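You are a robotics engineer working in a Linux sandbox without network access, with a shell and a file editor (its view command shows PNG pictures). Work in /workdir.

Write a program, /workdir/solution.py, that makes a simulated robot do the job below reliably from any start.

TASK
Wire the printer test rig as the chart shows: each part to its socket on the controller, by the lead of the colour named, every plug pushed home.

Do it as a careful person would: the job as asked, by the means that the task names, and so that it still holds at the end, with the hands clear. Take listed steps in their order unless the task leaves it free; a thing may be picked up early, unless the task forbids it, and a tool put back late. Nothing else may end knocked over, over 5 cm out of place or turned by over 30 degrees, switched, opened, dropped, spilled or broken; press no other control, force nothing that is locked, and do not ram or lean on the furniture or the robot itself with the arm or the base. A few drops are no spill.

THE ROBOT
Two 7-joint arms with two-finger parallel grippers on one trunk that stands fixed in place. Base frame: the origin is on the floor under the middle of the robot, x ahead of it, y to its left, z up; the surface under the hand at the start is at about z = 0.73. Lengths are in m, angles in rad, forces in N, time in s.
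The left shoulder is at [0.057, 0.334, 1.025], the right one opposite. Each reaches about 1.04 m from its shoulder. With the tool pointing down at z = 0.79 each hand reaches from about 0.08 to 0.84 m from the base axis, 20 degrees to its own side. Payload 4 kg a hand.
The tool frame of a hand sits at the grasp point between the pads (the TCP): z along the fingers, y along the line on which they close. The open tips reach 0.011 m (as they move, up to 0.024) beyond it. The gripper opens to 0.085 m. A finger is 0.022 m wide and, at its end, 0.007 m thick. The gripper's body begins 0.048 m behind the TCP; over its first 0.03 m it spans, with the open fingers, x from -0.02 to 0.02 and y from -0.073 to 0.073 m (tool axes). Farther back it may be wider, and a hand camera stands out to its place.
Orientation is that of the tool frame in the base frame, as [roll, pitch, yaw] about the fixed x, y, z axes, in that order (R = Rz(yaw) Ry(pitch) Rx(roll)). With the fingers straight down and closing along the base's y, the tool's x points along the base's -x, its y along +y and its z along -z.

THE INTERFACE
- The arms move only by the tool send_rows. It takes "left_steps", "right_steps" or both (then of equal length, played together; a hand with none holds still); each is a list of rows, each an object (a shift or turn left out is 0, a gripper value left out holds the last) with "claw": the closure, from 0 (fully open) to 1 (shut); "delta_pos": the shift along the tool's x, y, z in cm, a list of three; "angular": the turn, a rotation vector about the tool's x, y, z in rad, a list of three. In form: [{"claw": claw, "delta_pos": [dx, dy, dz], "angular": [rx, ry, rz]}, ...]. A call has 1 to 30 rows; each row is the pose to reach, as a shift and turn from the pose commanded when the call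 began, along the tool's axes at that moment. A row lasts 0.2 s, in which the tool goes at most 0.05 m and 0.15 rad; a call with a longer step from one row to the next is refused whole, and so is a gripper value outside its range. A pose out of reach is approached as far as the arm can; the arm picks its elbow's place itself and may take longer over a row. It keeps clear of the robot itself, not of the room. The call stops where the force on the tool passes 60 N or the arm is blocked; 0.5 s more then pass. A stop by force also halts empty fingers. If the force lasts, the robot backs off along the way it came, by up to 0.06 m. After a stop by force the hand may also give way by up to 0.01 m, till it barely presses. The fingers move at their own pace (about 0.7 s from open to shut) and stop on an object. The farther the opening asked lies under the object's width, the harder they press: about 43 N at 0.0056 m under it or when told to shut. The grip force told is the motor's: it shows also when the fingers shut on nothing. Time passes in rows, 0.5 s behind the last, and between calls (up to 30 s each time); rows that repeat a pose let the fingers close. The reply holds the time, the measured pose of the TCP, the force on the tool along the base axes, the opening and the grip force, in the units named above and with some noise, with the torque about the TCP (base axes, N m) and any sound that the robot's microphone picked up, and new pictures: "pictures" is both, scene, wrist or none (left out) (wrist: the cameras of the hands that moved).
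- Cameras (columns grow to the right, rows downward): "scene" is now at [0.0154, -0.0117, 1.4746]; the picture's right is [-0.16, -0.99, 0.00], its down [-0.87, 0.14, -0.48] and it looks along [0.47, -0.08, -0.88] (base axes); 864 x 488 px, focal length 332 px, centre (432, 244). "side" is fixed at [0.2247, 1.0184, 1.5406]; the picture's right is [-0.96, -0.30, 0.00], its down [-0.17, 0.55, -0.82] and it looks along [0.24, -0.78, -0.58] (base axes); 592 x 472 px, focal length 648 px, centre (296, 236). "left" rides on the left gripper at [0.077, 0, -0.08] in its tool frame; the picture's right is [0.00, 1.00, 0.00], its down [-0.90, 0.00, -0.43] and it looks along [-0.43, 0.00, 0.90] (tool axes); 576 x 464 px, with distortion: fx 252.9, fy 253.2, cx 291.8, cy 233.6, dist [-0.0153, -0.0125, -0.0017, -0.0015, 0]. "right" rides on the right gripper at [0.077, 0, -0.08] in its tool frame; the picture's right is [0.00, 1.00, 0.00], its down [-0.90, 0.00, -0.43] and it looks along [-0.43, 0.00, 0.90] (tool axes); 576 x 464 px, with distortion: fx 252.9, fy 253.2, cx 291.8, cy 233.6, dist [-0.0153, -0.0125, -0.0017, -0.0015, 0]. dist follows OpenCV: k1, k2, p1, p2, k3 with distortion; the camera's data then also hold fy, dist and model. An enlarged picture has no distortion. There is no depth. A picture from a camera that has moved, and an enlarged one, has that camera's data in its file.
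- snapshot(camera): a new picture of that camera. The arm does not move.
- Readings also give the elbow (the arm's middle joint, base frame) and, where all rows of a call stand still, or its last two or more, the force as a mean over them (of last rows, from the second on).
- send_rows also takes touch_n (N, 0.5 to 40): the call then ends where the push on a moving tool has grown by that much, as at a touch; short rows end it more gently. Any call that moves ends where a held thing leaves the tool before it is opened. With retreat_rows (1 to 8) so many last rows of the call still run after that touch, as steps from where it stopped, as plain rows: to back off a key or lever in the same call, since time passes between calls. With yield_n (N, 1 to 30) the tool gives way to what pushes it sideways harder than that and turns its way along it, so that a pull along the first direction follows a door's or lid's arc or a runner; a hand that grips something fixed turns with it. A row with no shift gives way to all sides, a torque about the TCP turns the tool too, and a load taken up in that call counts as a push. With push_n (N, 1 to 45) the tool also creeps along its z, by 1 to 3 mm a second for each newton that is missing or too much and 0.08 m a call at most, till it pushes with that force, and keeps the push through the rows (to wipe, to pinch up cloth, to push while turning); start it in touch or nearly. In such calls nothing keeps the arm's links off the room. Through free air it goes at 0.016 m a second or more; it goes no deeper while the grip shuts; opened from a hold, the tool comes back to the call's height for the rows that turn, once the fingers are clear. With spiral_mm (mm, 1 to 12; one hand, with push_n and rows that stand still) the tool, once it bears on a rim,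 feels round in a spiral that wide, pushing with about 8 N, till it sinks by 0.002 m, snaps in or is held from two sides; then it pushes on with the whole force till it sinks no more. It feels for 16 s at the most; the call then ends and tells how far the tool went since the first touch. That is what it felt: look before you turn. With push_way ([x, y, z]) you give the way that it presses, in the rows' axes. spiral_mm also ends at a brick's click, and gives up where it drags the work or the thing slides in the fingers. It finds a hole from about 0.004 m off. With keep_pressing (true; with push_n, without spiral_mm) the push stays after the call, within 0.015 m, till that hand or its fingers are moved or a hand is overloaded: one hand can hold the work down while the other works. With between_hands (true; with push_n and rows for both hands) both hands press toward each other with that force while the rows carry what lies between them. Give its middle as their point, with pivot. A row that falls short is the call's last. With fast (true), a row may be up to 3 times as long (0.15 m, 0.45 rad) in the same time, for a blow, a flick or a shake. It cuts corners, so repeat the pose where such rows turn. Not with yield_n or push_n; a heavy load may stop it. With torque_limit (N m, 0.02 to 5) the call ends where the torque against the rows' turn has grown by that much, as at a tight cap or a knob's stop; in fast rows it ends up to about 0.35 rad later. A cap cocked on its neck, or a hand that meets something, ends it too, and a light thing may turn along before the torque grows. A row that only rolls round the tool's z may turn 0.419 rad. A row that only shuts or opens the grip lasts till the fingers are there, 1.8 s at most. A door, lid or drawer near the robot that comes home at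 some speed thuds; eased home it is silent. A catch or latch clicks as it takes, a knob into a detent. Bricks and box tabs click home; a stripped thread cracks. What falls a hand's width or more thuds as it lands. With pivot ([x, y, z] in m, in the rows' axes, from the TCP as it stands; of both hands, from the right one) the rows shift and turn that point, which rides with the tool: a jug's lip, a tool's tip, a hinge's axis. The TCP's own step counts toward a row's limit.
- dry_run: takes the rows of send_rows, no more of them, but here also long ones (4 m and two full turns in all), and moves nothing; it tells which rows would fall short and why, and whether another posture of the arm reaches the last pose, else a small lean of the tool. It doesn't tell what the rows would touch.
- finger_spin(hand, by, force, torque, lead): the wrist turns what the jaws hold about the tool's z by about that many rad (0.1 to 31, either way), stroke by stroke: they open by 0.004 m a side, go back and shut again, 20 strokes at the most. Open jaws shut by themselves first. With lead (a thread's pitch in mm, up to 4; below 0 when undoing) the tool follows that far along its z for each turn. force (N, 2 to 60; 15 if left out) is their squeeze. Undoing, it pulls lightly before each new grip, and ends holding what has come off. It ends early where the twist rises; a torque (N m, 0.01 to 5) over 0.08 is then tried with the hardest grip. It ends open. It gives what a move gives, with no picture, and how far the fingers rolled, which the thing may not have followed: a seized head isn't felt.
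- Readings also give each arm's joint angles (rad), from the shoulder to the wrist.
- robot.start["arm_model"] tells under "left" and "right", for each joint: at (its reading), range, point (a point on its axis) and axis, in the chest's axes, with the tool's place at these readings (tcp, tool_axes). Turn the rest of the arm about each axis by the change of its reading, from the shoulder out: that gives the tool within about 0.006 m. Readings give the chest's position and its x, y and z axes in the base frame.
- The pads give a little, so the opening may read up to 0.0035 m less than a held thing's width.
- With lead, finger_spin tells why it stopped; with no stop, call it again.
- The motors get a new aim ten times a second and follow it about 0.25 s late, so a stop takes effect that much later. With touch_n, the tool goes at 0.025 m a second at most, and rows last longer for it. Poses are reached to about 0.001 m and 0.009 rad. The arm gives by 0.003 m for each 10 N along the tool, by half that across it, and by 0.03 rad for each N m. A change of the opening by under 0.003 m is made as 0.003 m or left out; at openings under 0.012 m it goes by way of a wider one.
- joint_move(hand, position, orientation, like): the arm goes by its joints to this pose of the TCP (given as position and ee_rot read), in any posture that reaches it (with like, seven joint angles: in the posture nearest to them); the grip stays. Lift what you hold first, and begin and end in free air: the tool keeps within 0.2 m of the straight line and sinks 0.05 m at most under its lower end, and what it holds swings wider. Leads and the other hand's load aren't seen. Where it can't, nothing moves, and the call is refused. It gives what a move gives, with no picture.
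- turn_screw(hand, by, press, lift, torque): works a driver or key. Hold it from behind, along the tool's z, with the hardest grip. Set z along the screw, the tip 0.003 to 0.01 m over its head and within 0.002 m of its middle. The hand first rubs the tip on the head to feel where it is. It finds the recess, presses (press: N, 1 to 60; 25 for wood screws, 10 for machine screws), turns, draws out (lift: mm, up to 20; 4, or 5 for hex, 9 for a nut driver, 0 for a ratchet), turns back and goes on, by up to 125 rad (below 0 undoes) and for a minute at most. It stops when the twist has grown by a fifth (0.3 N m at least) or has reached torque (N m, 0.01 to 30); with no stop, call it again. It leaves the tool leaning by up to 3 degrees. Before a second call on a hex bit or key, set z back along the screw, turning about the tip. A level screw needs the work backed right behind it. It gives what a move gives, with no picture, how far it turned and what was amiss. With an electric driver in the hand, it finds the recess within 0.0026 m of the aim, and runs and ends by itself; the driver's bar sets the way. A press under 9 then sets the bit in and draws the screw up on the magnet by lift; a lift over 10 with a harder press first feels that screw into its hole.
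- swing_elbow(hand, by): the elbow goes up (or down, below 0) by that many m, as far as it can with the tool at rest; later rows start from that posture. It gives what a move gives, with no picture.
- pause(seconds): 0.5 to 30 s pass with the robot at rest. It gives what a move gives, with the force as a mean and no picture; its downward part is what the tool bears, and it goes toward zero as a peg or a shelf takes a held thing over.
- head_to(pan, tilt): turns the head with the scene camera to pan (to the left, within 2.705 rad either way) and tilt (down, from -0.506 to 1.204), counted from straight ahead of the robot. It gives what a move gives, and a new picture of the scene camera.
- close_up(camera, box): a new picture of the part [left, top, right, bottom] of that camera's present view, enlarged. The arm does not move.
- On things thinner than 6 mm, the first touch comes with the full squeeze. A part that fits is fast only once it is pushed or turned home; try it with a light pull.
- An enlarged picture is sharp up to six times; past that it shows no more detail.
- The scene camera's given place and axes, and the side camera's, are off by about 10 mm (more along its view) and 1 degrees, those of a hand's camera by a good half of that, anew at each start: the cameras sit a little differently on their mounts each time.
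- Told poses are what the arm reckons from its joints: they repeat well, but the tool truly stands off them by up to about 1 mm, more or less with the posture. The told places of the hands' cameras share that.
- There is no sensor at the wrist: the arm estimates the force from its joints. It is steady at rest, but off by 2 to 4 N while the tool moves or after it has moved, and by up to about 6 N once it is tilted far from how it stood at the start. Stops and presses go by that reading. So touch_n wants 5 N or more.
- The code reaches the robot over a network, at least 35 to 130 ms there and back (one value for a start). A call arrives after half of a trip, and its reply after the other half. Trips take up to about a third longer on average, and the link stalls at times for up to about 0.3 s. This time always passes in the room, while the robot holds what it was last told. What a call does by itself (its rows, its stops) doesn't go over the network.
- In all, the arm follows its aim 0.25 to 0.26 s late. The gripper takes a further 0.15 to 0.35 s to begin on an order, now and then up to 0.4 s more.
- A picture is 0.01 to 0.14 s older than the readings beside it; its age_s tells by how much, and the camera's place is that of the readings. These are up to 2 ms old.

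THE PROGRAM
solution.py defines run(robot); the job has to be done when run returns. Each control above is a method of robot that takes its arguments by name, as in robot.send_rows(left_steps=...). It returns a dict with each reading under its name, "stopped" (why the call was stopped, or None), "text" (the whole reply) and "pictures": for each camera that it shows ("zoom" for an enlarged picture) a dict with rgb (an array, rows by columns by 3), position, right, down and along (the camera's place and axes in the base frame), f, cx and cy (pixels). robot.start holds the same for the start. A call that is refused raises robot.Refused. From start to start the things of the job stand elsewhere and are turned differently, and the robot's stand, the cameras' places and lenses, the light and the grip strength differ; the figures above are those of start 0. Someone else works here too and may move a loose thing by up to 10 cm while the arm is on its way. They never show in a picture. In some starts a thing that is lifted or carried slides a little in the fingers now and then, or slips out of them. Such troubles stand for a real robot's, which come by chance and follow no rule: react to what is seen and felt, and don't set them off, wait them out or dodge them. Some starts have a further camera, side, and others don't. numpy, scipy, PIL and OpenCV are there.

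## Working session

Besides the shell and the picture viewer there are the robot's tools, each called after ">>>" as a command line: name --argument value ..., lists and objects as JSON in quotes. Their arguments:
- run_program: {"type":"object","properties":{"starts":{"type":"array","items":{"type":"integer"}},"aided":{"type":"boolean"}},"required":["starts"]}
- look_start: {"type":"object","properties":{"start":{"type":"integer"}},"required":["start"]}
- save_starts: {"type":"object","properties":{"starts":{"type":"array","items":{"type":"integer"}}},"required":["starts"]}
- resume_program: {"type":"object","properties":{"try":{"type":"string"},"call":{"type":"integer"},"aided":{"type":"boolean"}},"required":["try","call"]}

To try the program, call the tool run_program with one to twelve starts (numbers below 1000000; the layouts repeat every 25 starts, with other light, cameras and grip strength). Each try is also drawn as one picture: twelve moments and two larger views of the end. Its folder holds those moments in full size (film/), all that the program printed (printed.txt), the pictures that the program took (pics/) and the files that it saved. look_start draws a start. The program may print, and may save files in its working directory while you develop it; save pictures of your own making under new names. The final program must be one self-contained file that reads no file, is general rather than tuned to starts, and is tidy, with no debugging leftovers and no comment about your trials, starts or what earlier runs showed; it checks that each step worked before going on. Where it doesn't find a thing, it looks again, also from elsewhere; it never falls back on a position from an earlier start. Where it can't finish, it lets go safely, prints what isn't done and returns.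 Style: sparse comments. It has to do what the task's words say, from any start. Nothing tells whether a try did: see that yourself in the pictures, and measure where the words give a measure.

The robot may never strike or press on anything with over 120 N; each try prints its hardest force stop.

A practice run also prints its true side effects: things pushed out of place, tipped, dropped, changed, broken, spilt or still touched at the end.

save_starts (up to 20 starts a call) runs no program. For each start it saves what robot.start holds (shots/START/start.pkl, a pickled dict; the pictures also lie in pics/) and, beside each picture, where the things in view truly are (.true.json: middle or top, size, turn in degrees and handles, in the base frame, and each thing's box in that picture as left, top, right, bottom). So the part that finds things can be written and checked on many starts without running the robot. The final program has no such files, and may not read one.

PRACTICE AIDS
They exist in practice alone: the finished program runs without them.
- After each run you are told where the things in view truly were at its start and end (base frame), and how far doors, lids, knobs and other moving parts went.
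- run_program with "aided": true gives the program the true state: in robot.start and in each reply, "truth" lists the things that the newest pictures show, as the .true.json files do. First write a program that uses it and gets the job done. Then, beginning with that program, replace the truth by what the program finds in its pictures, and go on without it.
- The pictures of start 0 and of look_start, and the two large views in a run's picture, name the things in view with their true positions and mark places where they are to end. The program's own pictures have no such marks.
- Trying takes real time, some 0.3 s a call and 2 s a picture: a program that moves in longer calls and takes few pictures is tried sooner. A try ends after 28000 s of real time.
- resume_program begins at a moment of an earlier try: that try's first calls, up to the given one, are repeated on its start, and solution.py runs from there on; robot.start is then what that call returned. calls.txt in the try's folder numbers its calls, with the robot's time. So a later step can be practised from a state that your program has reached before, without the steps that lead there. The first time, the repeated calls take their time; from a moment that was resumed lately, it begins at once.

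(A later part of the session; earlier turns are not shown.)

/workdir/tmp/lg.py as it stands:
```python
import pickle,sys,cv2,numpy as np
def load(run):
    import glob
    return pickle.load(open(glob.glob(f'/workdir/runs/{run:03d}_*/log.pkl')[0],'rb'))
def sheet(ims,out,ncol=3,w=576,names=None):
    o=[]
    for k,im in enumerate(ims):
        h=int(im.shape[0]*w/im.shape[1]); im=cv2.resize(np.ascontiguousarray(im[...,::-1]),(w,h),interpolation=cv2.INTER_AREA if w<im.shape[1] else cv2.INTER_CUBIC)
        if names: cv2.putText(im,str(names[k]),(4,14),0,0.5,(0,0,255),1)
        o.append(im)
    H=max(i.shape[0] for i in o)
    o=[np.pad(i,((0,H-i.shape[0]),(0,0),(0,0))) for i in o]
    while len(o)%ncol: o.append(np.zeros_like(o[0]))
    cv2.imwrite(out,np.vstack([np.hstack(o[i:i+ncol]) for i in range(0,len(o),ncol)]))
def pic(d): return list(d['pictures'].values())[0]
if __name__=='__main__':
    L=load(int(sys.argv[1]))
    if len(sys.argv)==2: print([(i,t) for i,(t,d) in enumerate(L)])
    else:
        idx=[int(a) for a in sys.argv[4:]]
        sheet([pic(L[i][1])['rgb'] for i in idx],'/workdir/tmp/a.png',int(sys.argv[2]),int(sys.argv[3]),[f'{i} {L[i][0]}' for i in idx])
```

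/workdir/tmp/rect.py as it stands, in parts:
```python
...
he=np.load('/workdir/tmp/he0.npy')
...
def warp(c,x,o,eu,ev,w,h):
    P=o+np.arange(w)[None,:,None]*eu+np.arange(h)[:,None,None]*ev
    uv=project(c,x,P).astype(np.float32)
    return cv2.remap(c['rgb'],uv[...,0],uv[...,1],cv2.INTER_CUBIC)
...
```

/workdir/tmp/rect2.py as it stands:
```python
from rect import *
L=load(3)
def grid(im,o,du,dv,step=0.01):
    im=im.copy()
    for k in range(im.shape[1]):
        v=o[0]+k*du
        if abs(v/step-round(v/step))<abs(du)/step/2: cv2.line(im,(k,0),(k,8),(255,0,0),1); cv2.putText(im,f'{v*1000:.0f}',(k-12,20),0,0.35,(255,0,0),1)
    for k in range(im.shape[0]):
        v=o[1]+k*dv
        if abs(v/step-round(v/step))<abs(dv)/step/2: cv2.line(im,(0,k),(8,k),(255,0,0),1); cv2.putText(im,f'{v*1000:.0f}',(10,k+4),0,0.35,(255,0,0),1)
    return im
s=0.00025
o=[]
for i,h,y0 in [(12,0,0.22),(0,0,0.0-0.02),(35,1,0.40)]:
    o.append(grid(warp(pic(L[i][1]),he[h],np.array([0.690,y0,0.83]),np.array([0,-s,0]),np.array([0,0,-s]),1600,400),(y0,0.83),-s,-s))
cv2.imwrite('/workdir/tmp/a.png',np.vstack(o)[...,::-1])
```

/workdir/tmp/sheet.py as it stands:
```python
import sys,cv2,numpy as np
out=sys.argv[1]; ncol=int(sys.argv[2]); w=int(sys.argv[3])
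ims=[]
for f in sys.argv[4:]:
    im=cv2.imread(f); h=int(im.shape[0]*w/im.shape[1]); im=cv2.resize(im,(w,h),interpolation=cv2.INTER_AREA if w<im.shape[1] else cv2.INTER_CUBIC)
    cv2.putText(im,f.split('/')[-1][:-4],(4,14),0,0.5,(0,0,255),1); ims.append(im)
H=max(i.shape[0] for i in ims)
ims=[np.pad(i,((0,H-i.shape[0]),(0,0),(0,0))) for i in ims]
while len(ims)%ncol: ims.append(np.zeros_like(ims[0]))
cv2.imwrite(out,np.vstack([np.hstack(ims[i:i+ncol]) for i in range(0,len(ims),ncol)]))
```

>>> run_program --starts '[9]'

```text
start 9: the program ran to its end; ended at 49 s after 40 calls; force stops 0; side effects: none; picture: runs/006_start9/film.png
truly, at the start (base frame, m): blue test lead middle [0.803, 0.085, 0.733]; blue lead plug middle [0.702, 0.058, 0.737], turned 84.0 degrees; blue lead plug middle [0.71, 0.134, 0.737], turned 84.0 degrees; red test lead middle [0.833, -0.017, 0.733]; red lead plug middle [0.74, -0.069, 0.737], turned 98.0 degrees; red lead plug middle [0.729, 0.006, 0.737], turned 98.0 degrees; green test lead middle [0.87, -0.275, 0.733]; green lead plug middle [0.771, -0.314, 0.737], turned 91.0 degrees; green lead plug middle [0.77, -0.238, 0.737], turned 91.0 degrees; yellow test lead middle [0.824, 0.367, 0.733]; yellow lead plug middle [0.731, 0.33, 0.737], turned 90.0 degrees; yellow lead plug middle [0.717, 0.392, 0.737], turned 91.0 degrees; purple test lead middle [0.814, 0.262, 0.733]; purple lead plug middle [0.731, 0.193, 0.737], turned 110.0 degrees; purple lead plug middle [0.709, 0.264, 0.737], turned 110.0 degrees; orange test lead middle [0.816, -0.168, 0.733]
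truly, at the end (base frame, m): blue test lead middle [0.803, 0.085, 0.733]; blue lead plug middle [0.702, 0.058, 0.737], turned 84.0 degrees; blue lead plug middle [0.71, 0.134, 0.737], turned 84.0 degrees; red test lead middle [0.833, -0.017, 0.733]; red lead plug middle [0.74, -0.069, 0.737], turned 98.0 degrees; red lead plug middle [0.729, 0.006, 0.737], turned 98.0 degrees; green test lead middle [0.87, -0.275, 0.733]; green lead plug middle [0.771, -0.314, 0.737], turned 91.0 degrees; green lead plug middle [0.77, -0.238, 0.737], turned 91.0 degrees; yellow test lead middle [0.824, 0.367, 0.733]; yellow lead plug middle [0.731, 0.33, 0.737], turned 90.0 degrees; yellow lead plug middle [0.717, 0.392, 0.737], turned 91.0 degrees; purple test lead middle [0.814, 0.262, 0.733]; purple lead plug middle [0.731, 0.193, 0.737], turned 110.0 degrees; purple lead plug middle [0.709, 0.264, 0.737], turned 110.0 degrees; orange test lead middle [0.816, -0.168, 0.733]
9, 0.4569, 1.3051]
[25.5] left go [0.68 0.3  0.95] err [-0.8  0.6 -0.6] 0.008 F [0.5 1.  1. ] open 0.0853 
    q [-0.152  0.878 -0.527  0.902  0.408  1.442 -0.257] elbow [0.3768, 0.3851, 1.296]
[26.9] left go [0.62 0.3  0.9 ] err [-0.5  0.5  0.7] 0.004 F [0.3 0.7 1.8] open 0.0853 
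    q [-0.136  1.016 -0.538  0.822  0.382  1.682 -0.248] elbow [0.412, 0.3849, 1.249]
[28.7] left go [0.62 0.15 0.9 ] err [ 0.5 -0.7 -1. ] 0.005 F [1.6 0.2 1.4] open 0.0853 
    q [ 0.108  1.004 -0.517  0.822  0.344  1.581 -0.478] elbow [0.4121, 0.298, 1.253]
[30.0] left go [0.6  0.15 0.84] err [0.4 0.4 1. ] 0.006 F [ 1.5  0.3 -0.2] open 0.0853 
    q [ 0.066  1.009 -0.536  1.03   0.368  1.384 -0.524] elbow [0.4139, 0.313, 1.2512]
[31.5] left go [0.62 0.05 0.86] err [-0.6 -0.3 -0.5] 0.001 F [0.2 1.4 0.2] open 0.0853 
    q [ 0.257  0.97  -0.506  1.014  0.435  1.251 -0.705] elbow [0.396, 0.2479, 1.2651]
[33.0] left go [0.7  0.1  0.86] err [0.  0.5 0.1] 0.002 F [0.4 1.  0.6] open 0.0853 
    q [ 0.215  1.121 -0.48   0.653  0.431  1.433 -0.501] elbow [0.4301, 0.2558, 1.2109]
[34.6] left go [0.76 0.05 0.86] err [-0.2 -1.   0.4] 0.009 F [ 0.2  0.5 -0.4] open 0.0853 
    q [ 0.309  1.016 -0.372  0.948  0.635  0.92  -0.768] elbow [0.401, 0.2273, 1.2481]
[37.4] left go [0.66 0.45 0.95] err [-1.1 -0.1 -1. ] 0.009 F [1.1 0.  1.1] open 0.0853 
[39.5] left go [0.42 0.55 1.05] err [ 0.1  0.4 -0.3] 0.006 F [ 0.7  0.7 -0.3] open 0.0853 
[41.7] right go [ 0.66 -0.35  1.  ] err [ 0.1  1.1 -0.7] 0.004 F [ 0.6 -2.4  2.5] open 0.0853 
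    q [-0.251  0.819 -0.585  0.871  0.417  1.55  -0.182] elbow [0.3541, -0.4119, 1.315]
[43.6] right go [ 0.62 -0.2   0.9 ] err [-0.6  0.3  0.8] 0.005 F [-0.5  0.1  1.3] open 0.0853 
    q [ 0.037  1.049 -0.529  0.742  0.346  1.705 -0.387] elbow [0.423, -0.323, 1.237]
[45.4] right go [ 0.62 -0.05  0.9 ] err [-0.2  0.4  0.5] 0.005 F [-1.5 -2.  -0.5] open 0.0853 
    q [ 0.271  1.016 -0.531  0.778  0.386  1.511 -0.63 ] elbow [0.4049, -0.241, 1.2491]
[46.9] right go [0.62 0.03 0.86] err [-0.2  0.4 -0.4] 0.003 F [-0.1 -0.7  3.2] open 0.0853 
    q [ 0.419  1.073 -0.478  0.766  0.424  1.374 -0.749] elbow [0.3989, -0.1851, 1.2279]
[48.6] right go [0.76 0.   0.86] err [ 0.1 -0.7  0.5] 0.004 F [-0.9 -0.2  0.3] open 0.0853 
    q [ 0.398  1.08  -0.363  0.796  0.621  1.007 -0.78 ] elbow [0.4041, -0.1922, 1.2249]
right hand would fall short: row 1, 2 (row 1: joint 4 at its end (1 is at the shoulder); short by 0.031 m and 0.0 rad; no clear posture reaches the last pose from here)
```

```bash
cd /workdir; head -30 runs/006_start9/printed.txt | cut -c1-400; python3 tmp/lg.py 6;  python3 tmp/lg.py 6 3 580 1 2 3 5 7 9 10 15 24
```

```text
[3.6] left go [0.42 0.55 1.05] err [ 0.3 -0.5  0.8] 0.002 F [ 0.4  0.7 -0.1] open 0.0853 
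[6.2] right go [ 0.42 -0.55  1.05] err [-0.9 -0.4 -0.3] 0.006 F [-0.1 -0.6  0.2] open 0.0853 
1 {'stopped': None, 'text': 'every row is in reach', 'every row is in reach': ''}
1 left hand would fall short: row 1, 2, 3, 4 (row 1: joint 6, 7 at its end (1 is at the shoulder); short by 0.001 m and 0.349 rad; another posture of the arm reaches the last pose)
-1 {'stopped': None, 'text': 'right hand would fall short: row 1, 2, 3, 4 (row 1: joint 6, 7 at its end (1 is at the shoulder); short by 0.001 m and 0.349 rad; another posture of the arm reaches the last pose)', 'right hand would fall short': 'row 1, 2, 3, 4 (row 1: joint 6, 7 at its end (1 is at the shoulder); short by 0.001 m and 0.349 rad; another posture of the arm reaches the last pose)'}
-1 every row is in reach
[10.9] right go [ 0.4191 -0.5504  1.0497] err [ 0.1 -0.1 -0.2] 0.007 F [ 0.6 -1.4  0.7] open 0.0853 
[14.3] right go [ 0.4192 -0.5505  1.0495] err [0.3 0.  0.3] 0.003 F [-1.1  0.7  0.9] open 0.0853 
    q [-1.007  0.344 -0.642  1.501  0.209  1.365  0.351] elbow [0.1278, -0.4498, 1.4219]
[17.7] left go [0.4203 0.5495 1.0508] err [ 0.2  0.2 -0.6] 0.003 F [ 0.1 -0.3  0.1] open 0.0853 
[21.8] left go [0.4205 0.5497 1.0502] err [-0.2  0.8 -0.1] 0.006 F [ 0.5 -1.5  1.6] open 0.0853 
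    q [-1.007  0.347 -0.642  1.496  0.206  1.37   0.349] elbow [0.1289, 0.452, 1.4221]
[23.8] left go [0.66 0.45 1.  ] err [ 0.1 -1.7 -0.5] 0.005 F [ 1.3 -0.2 -0.4] open 0.0853 
    q [-0.394  0.85  -0.569  0.803  0.412  1.58  -0.009] elbow [0.3469, 0.4569, 1.3051]
[25.5] left go [0.68 0.3  0.95] err [-0.8  0.6 -0.6] 0.008 F [0.5 1.  1. ] open 0.0853 
    q [-0.152  0.878 -0.527  0.902  0.408  1.442 -0.257] elbow [0.3768, 0.3851, 1.296]
[26.9] left go [0.62 0.3  0.9 ] err [-0.5  0.5  0.7] 0.004 F [0.3 0.7 1.8] open 0.0853 
    q [-0.136  1.016 -0.538  0.822  0.382  1.682 -0.248] elbow [0.412, 0.3849, 1.249]
[28.7] left go [0.62 0.15 0.9 ] err [ 0.5 -0.7 -1. ] 0.005 F [1.6 0.2 1.4] open 0.0853 
    q [ 0.108  1.004 -0.517  0.822  0.344  1.581 -0.478] elbow [0.4121, 0.298, 1.253]
[30.0] left go [0.6  0.15 0.84] err [0.4 0.4 1. ] 0.006 F [ 1.5  0.3 -0.2] open 0.0853 
    q [ 0.066  1.009 -0.536  1.03   0.368  1.384 -0.524] elbow [0.4139, 0.313, 1.2512]
[31.5] left go [0.62 0.05 0.86] err [-0.6 -0.3 -0.5] 0.001 F [0.2 1.4 0.2] open 0.0853 
    q [ 0.257  0.97  -0.506  1.014  0.435  1.251 -0.705] elbow [0.396, 0.2479, 1.2651]
[33.0] left go [0.7  0.1  0.86] err [0.  0.5 0.1] 0.002 F [0.4 1.  0.6] open 0.0853 
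    q [ 0.215  1.121 -0.48   0.653  0.431  1.433 -0.501] elbow [0.4301, 0.2558, 1.2109]
[34.6] left go [0.76 0.05 0.86] err [-0.2 -1.   0.4] 0.009 F [ 0.2  0.5 -0.4] open 0.0853 
    q [ 0.309  1.016 -0.372  0.948  0.635  0.92  -0.768] elbow [0.401, 0.2273, 1.2481]
[37.4] left go [0.66 0.45 0.95] err [-1.1 -0.1 -1. ] 0.009 F [1.1 0.  1.1] open 0.0853 
[39.5] left go [0.42 0.55 1.05] err [ 0.1  0.4 -0.3] 0.006 F [ 0.7  0.7 -0.3] open 0.0853 
[(0, 'head'), (1, 'scene'), (2, 'side'), (3, 'L'), (4, 'side'), (5, 'L'), (6, 'side'), (7, 'L'), (8, 'side'), (9, 'L'), (10, 'side'), (11, 'L'), (12, 'side'), (13, 'L'), (14, 'side'), (15, 'L'), (16, 'side'), (17, 'R'), (18, 'side'), (19, 'R'), (20, 'side'), (21, 'R'), (22, 'side'), (23, 'R'), (24, 'side')]
```

View /workdir/tmp/a.png

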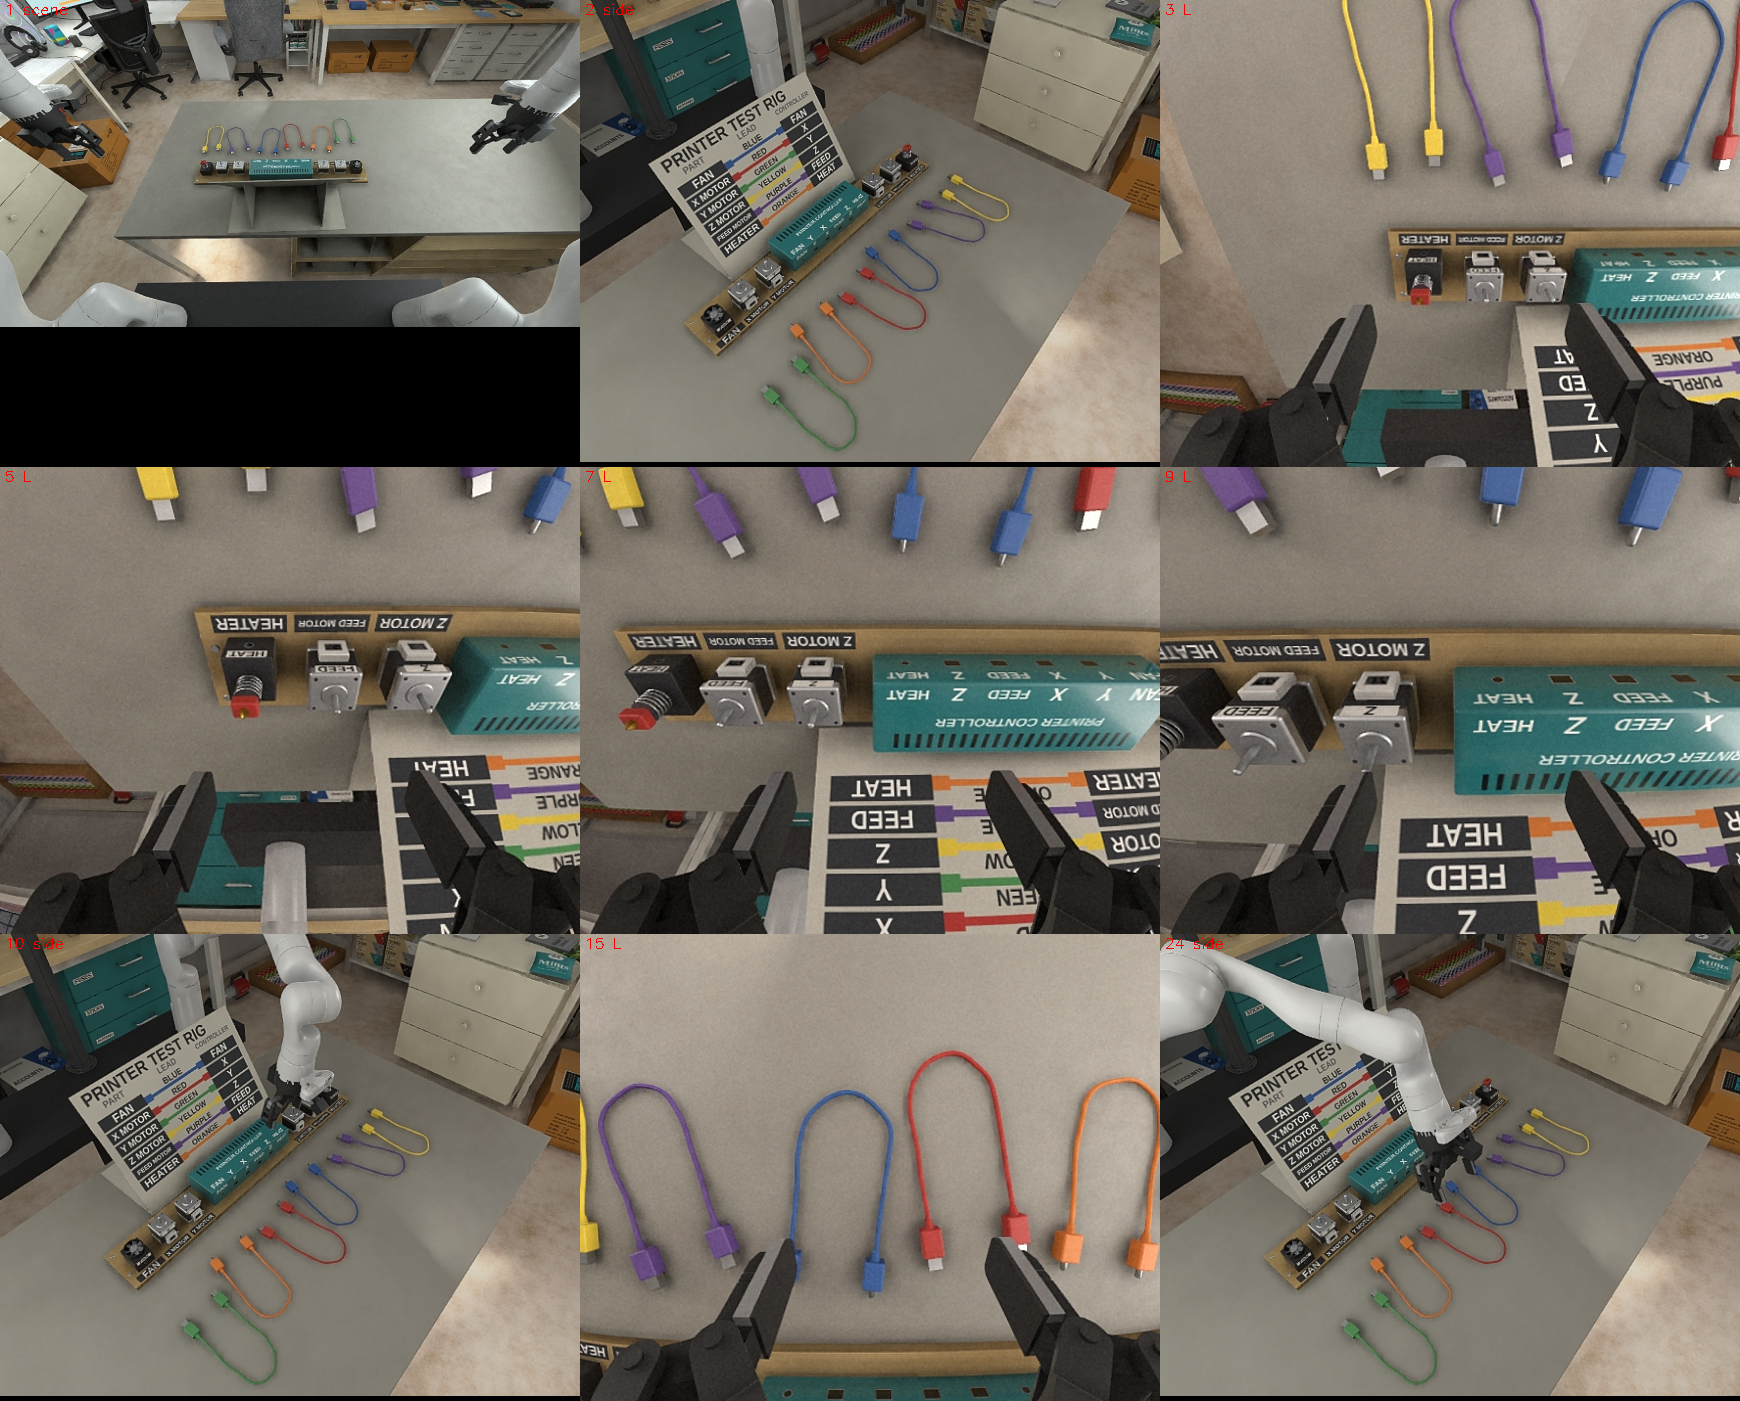

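```bash
cd /workdir/tmp; cat > col.py <<'E'
import pickle,json,numpy as np,cv2
from rect import project
res={}
for s in range(12):
    d=pickle.load(open(f'../shots/{s}/start.pkl','rb'))
    for cam in ('left','right','scene'):
        c=d['pictures'][cam]; im=c['rgb'].astype(np.float32)
        T=json.load(open(f'../shots/{s}/pics/000_{cam}.true.json'))['things']
        for t in T:
            if 'test lead' not in t['name']: continue
            l,tp,r,b=t['box']; l-=10;tp-=25;r+=10;b+=25
            if l<0 or tp<0 or r>im.shape[1] or b>im.shape[0]: continue
            p=im[tp:b,l:r].reshape(-1,3); g=np.median(p,0)
            if g.mean()<70: continue
            q=p/g*0.5
            h=cv2.cvtColor(q[None].astype(np.float32),cv2.COLOR_RGB2HSV)[0]
            n=t['name'].split()[0]; h0=dict(blue=217,red=0,green=125,yellow=52,purple=268,orange=25)[n]
            dh=(h[:,0]-h0+180)%360-180
            m=(abs(dh)<(13 if n in('red','orange','yellow') else 22))&(h[:,1]>0.3)&(h[:,2]>0.2)
            if m.sum()<60: continue
            m&=h[:,1]>np.percentile(h[m,1],50)
            res.setdefault(n,[]).append([s,h0+np.median(dh[m]),np.median(h[m,1]),np.median(h[m,2]),*g])
for n,v in res.items():
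    v=np.array(v); print(n,len(v),'hue',np.percentile(v[:,1],[0,10,50,90,100]).round(0),'sat',np.percentile(v[:,2],[0,10,50,90,100]).round(2),'val',np.percentile(v[:,3],[0,10,50,90,100]).round(2))
v=np.vstack(list(res.values()))
for s in range(12): print(s,v[v[:,0]==s][:,4:].min(0),v[v[:,0]==s][:,4:].max(0))
E
python3 col.py; python3 sheet.py a.png 4 440 ../shots/{1,2,3,4,5,6,7,8,9,10,11}/pics/000_right.png ../shots/4/pics/000_left.png
```

```text
Traceback (most recent call last):
  File "/workdir/tmp/col.py", line 11, in <module>
    l,tp,r,b=t['box']; l-=10;tp-=25;r+=10;b+=25
             ~^^^^^^^
KeyError: 'box'
```

View /workdir/tmp/a.png

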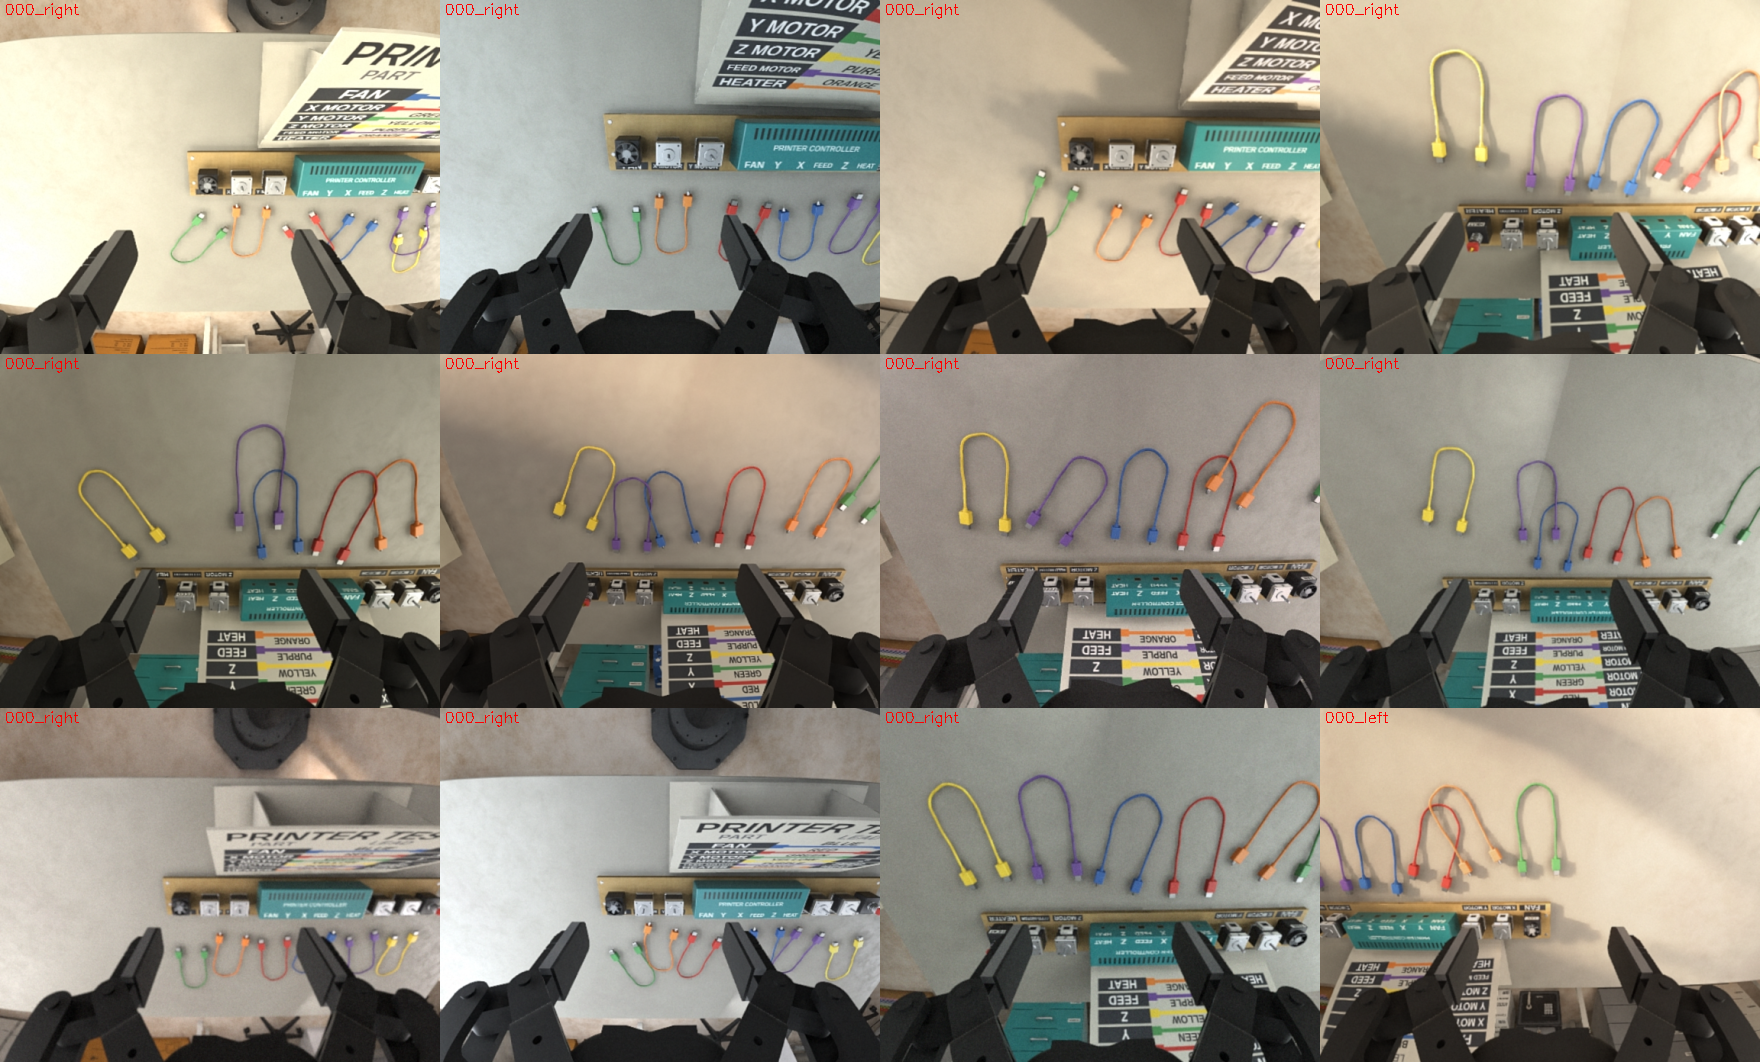

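```bash
cd /workdir/tmp; sed -i "s/if 'test lead' not in t\['name'\]: continue/if 'test lead' not in t['name'] or 'box' not in t: continue/; s/h\[:,1\]>0.3/h[:,1]>0.15/" col.py; python3 col.py; python3 - <<'E'
import pickle,cv2,numpy as np
d=pickle.load(open('../shots/4/start.pkl','rb'))
a=d['pictures']['right']['rgb'][80:280,376:576]; b=d['pictures']['left']['rgb'][80:280,130:330]
e=pickle.load(open('../shots/1/start.pkl','rb')); c=e['pictures']['right']['rgb'][200:400,200:400]
print(a[135,150],a[150,195],a[60,100],b[125,60],b[110,100],b[50,140],c[78,110],c[150,10])
cv2.imwrite('a.png',cv2.resize(np.hstack([a,b,c]),None,fx=3,fy=3,interpolation=cv2.INTER_CUBIC)[...,::-1])
E
```

```text
blue 35 hue [209. 218. 220. 221. 221.] sat [0.27 0.44 0.51 0.55 0.57] val [0.4  0.45 0.51 0.55 0.59]
red 36 hue [-1.  1.  2.  4.  5.] sat [0.38 0.44 0.52 0.56 0.6 ] val [0.4  0.43 0.5  0.58 0.81]
green 28 hue [125. 127. 132. 134. 140.] sat [0.3  0.31 0.33 0.36 0.38] val [0.25 0.36 0.45 0.52 0.56]
orange 32 hue [22. 23. 25. 28. 30.] sat [0.32 0.38 0.48 0.56 0.6 ] val [0.42 0.49 0.58 0.64 0.68]
yellow 26 hue [49. 50. 51. 55. 58.] sat [0.31 0.35 0.43 0.51 0.55] val [0.46 0.52 0.66 0.78 0.89]
purple 30 hue [251. 260. 261. 263. 266.] sat [0.23 0.34 0.38 0.41 0.43] val [0.38 0.43 0.49 0.54 0.6 ]
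0 [129. 127. 113.] [174. 174. 161.]
1 [173. 156. 133.] [234. 224. 195.]
2 [108.  79.  79.] [200. 196. 181.]
3 [132.5 123.   88. ] [240. 233. 204.]
4 [201. 177. 145.] [244. 228. 195.]
5 [111. 111.  97.] [189. 178. 152.]
6 [124. 114. 103.] [190. 178. 162.]
7 [135. 132. 126.] [167. 168. 160.]
8 [136. 133. 125.] [182. 182. 173.]
9 [107. 106.  95.] [172. 165. 154.]
10 [122.5 122.  128. ] [180. 182. 177.]
11 [134. 132. 121.] [200. 191. 175.]
[255 245 192] [255 253 225] [245 232 199] [240 175 117] [241 193 134] [234 214 185] [254 198 115] [243 234 203]
```

View /workdir/tmp/a.png

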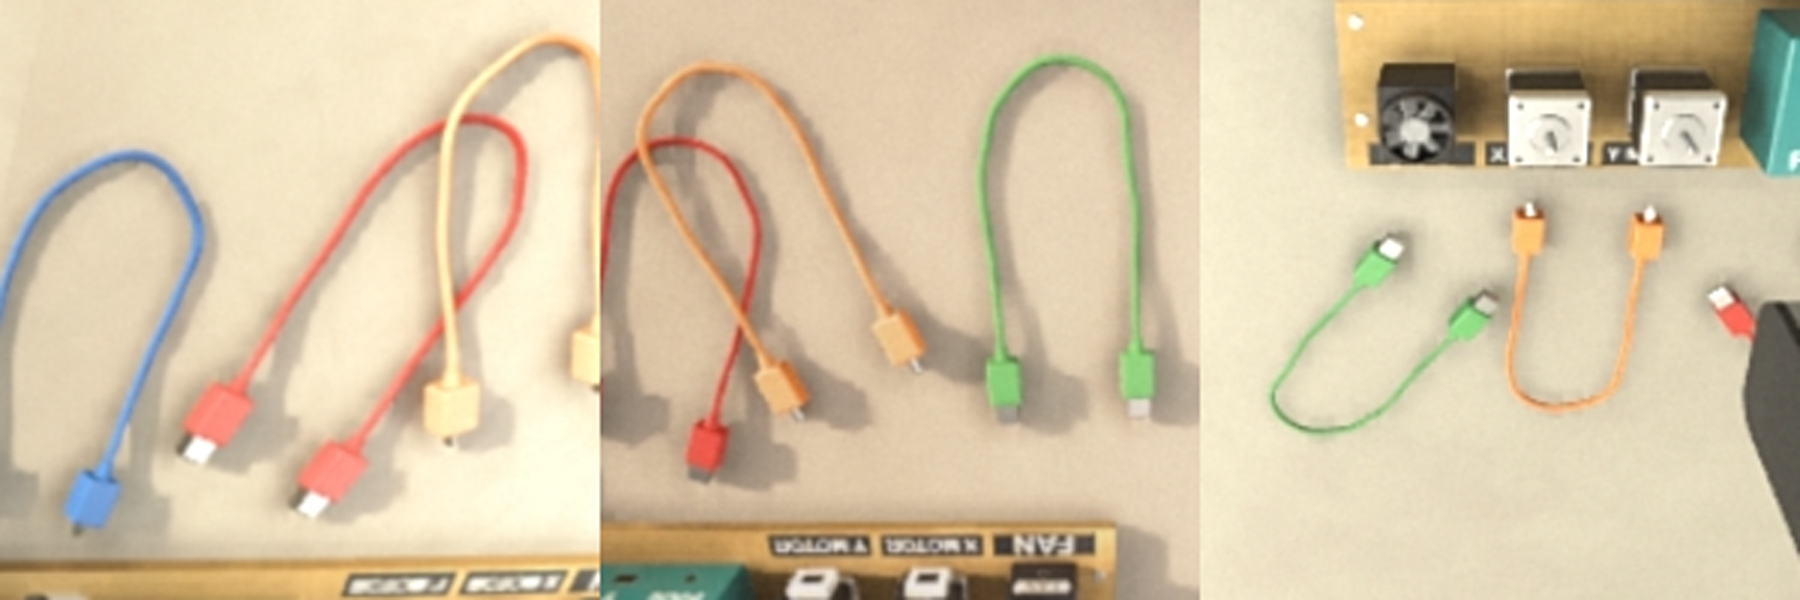

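```bash
cd /workdir/tmp; df -h /workdir | tail -1; cat > rect4.py <<'E'
from rect import *
from rect2 import grid
L=load(3)
s=0.00025
o=[]
for i,h,y0,z in [(20,0,-0.0,0.743),(49,1,0.42,0.742),(18,0,0.2,0.793)]:
    o.append(grid(warp(pic(L[i][1]),he[h],np.array([0.785,y0,z]),np.array([0,-s,0]),np.array([-s,0,0]),1600,520),(y0,0.785),-s,-s))
cv2.imwrite('/workdir/tmp/a.png',np.vstack(o)[...,::-1])
# chart plane
def g(a): return cv2.cvtColor(a,cv2.COLOR_RGB2GRAY).astype(float).ravel()
best=[]
for x0 in np.arange(0.76,0.84,0.003):
    for t in np.radians(np.arange(20,42,1.)):
        up=np.array([np.sin(t),0,np.cos(t)]); o=np.array([x0,0.1,0.73])+up*0.2
        a=warp(pic(L[12][1]),he[0],o,np.array([0,-.002,0]),-up*.002,70,60); b=warp(pic(L[7][1]),he[0],o,np.array([0,-.002,0]),-up*.002,70,60); c=warp(pic(L[15][1]),he[0],o,np.array([0,-.002,0]),-up*.002,70,60)
        best.append((np.corrcoef(g(a),g(b))[0,1]+np.corrcoef(g(a),g(c))[0,1],x0,np.degrees(t)))
print(sorted(best)[-5:])
_,x0,t=max(best); t=np.radians(t); up=np.array([np.sin(t),0,np.cos(t)])
L2=load(2); s=0.0006
a=grid(warp(pic(L2[1][1]),np.zeros(6),np.array([x0,0.3,0.73])+up*0.34,np.array([0,-s,0]),-up*s,880,580),(0.3,0.34),-s,-s,0.02)
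b=grid(warp(pic(L[12][1]),he[0],np.array([x0,0.3,0.73])+up*0.34,np.array([0,-s,0]),-up*s,880,580),(0.3,0.34),-s,-s,0.02)
cv2.imwrite('/workdir/tmp/b.png',np.hstack([a,b])[...,::-1])
E
python3 rect4.py
```

```text
/dev/vda        252G  1.6G   80G   2% /
[(np.float64(0.9387766919768255), np.float64(0.787), np.float64(29.999999999999996)), (np.float64(0.9395051775492399), np.float64(0.784), np.float64(29.999999999999996)), (np.float64(0.9395328603608695), np.float64(0.793), np.float64(27.0)), (np.float64(0.9466363631033915), np.float64(0.79), np.float64(28.0)), (np.float64(0.9467295993765492), np.float64(0.787), np.float64(29.000000000000004))]
```

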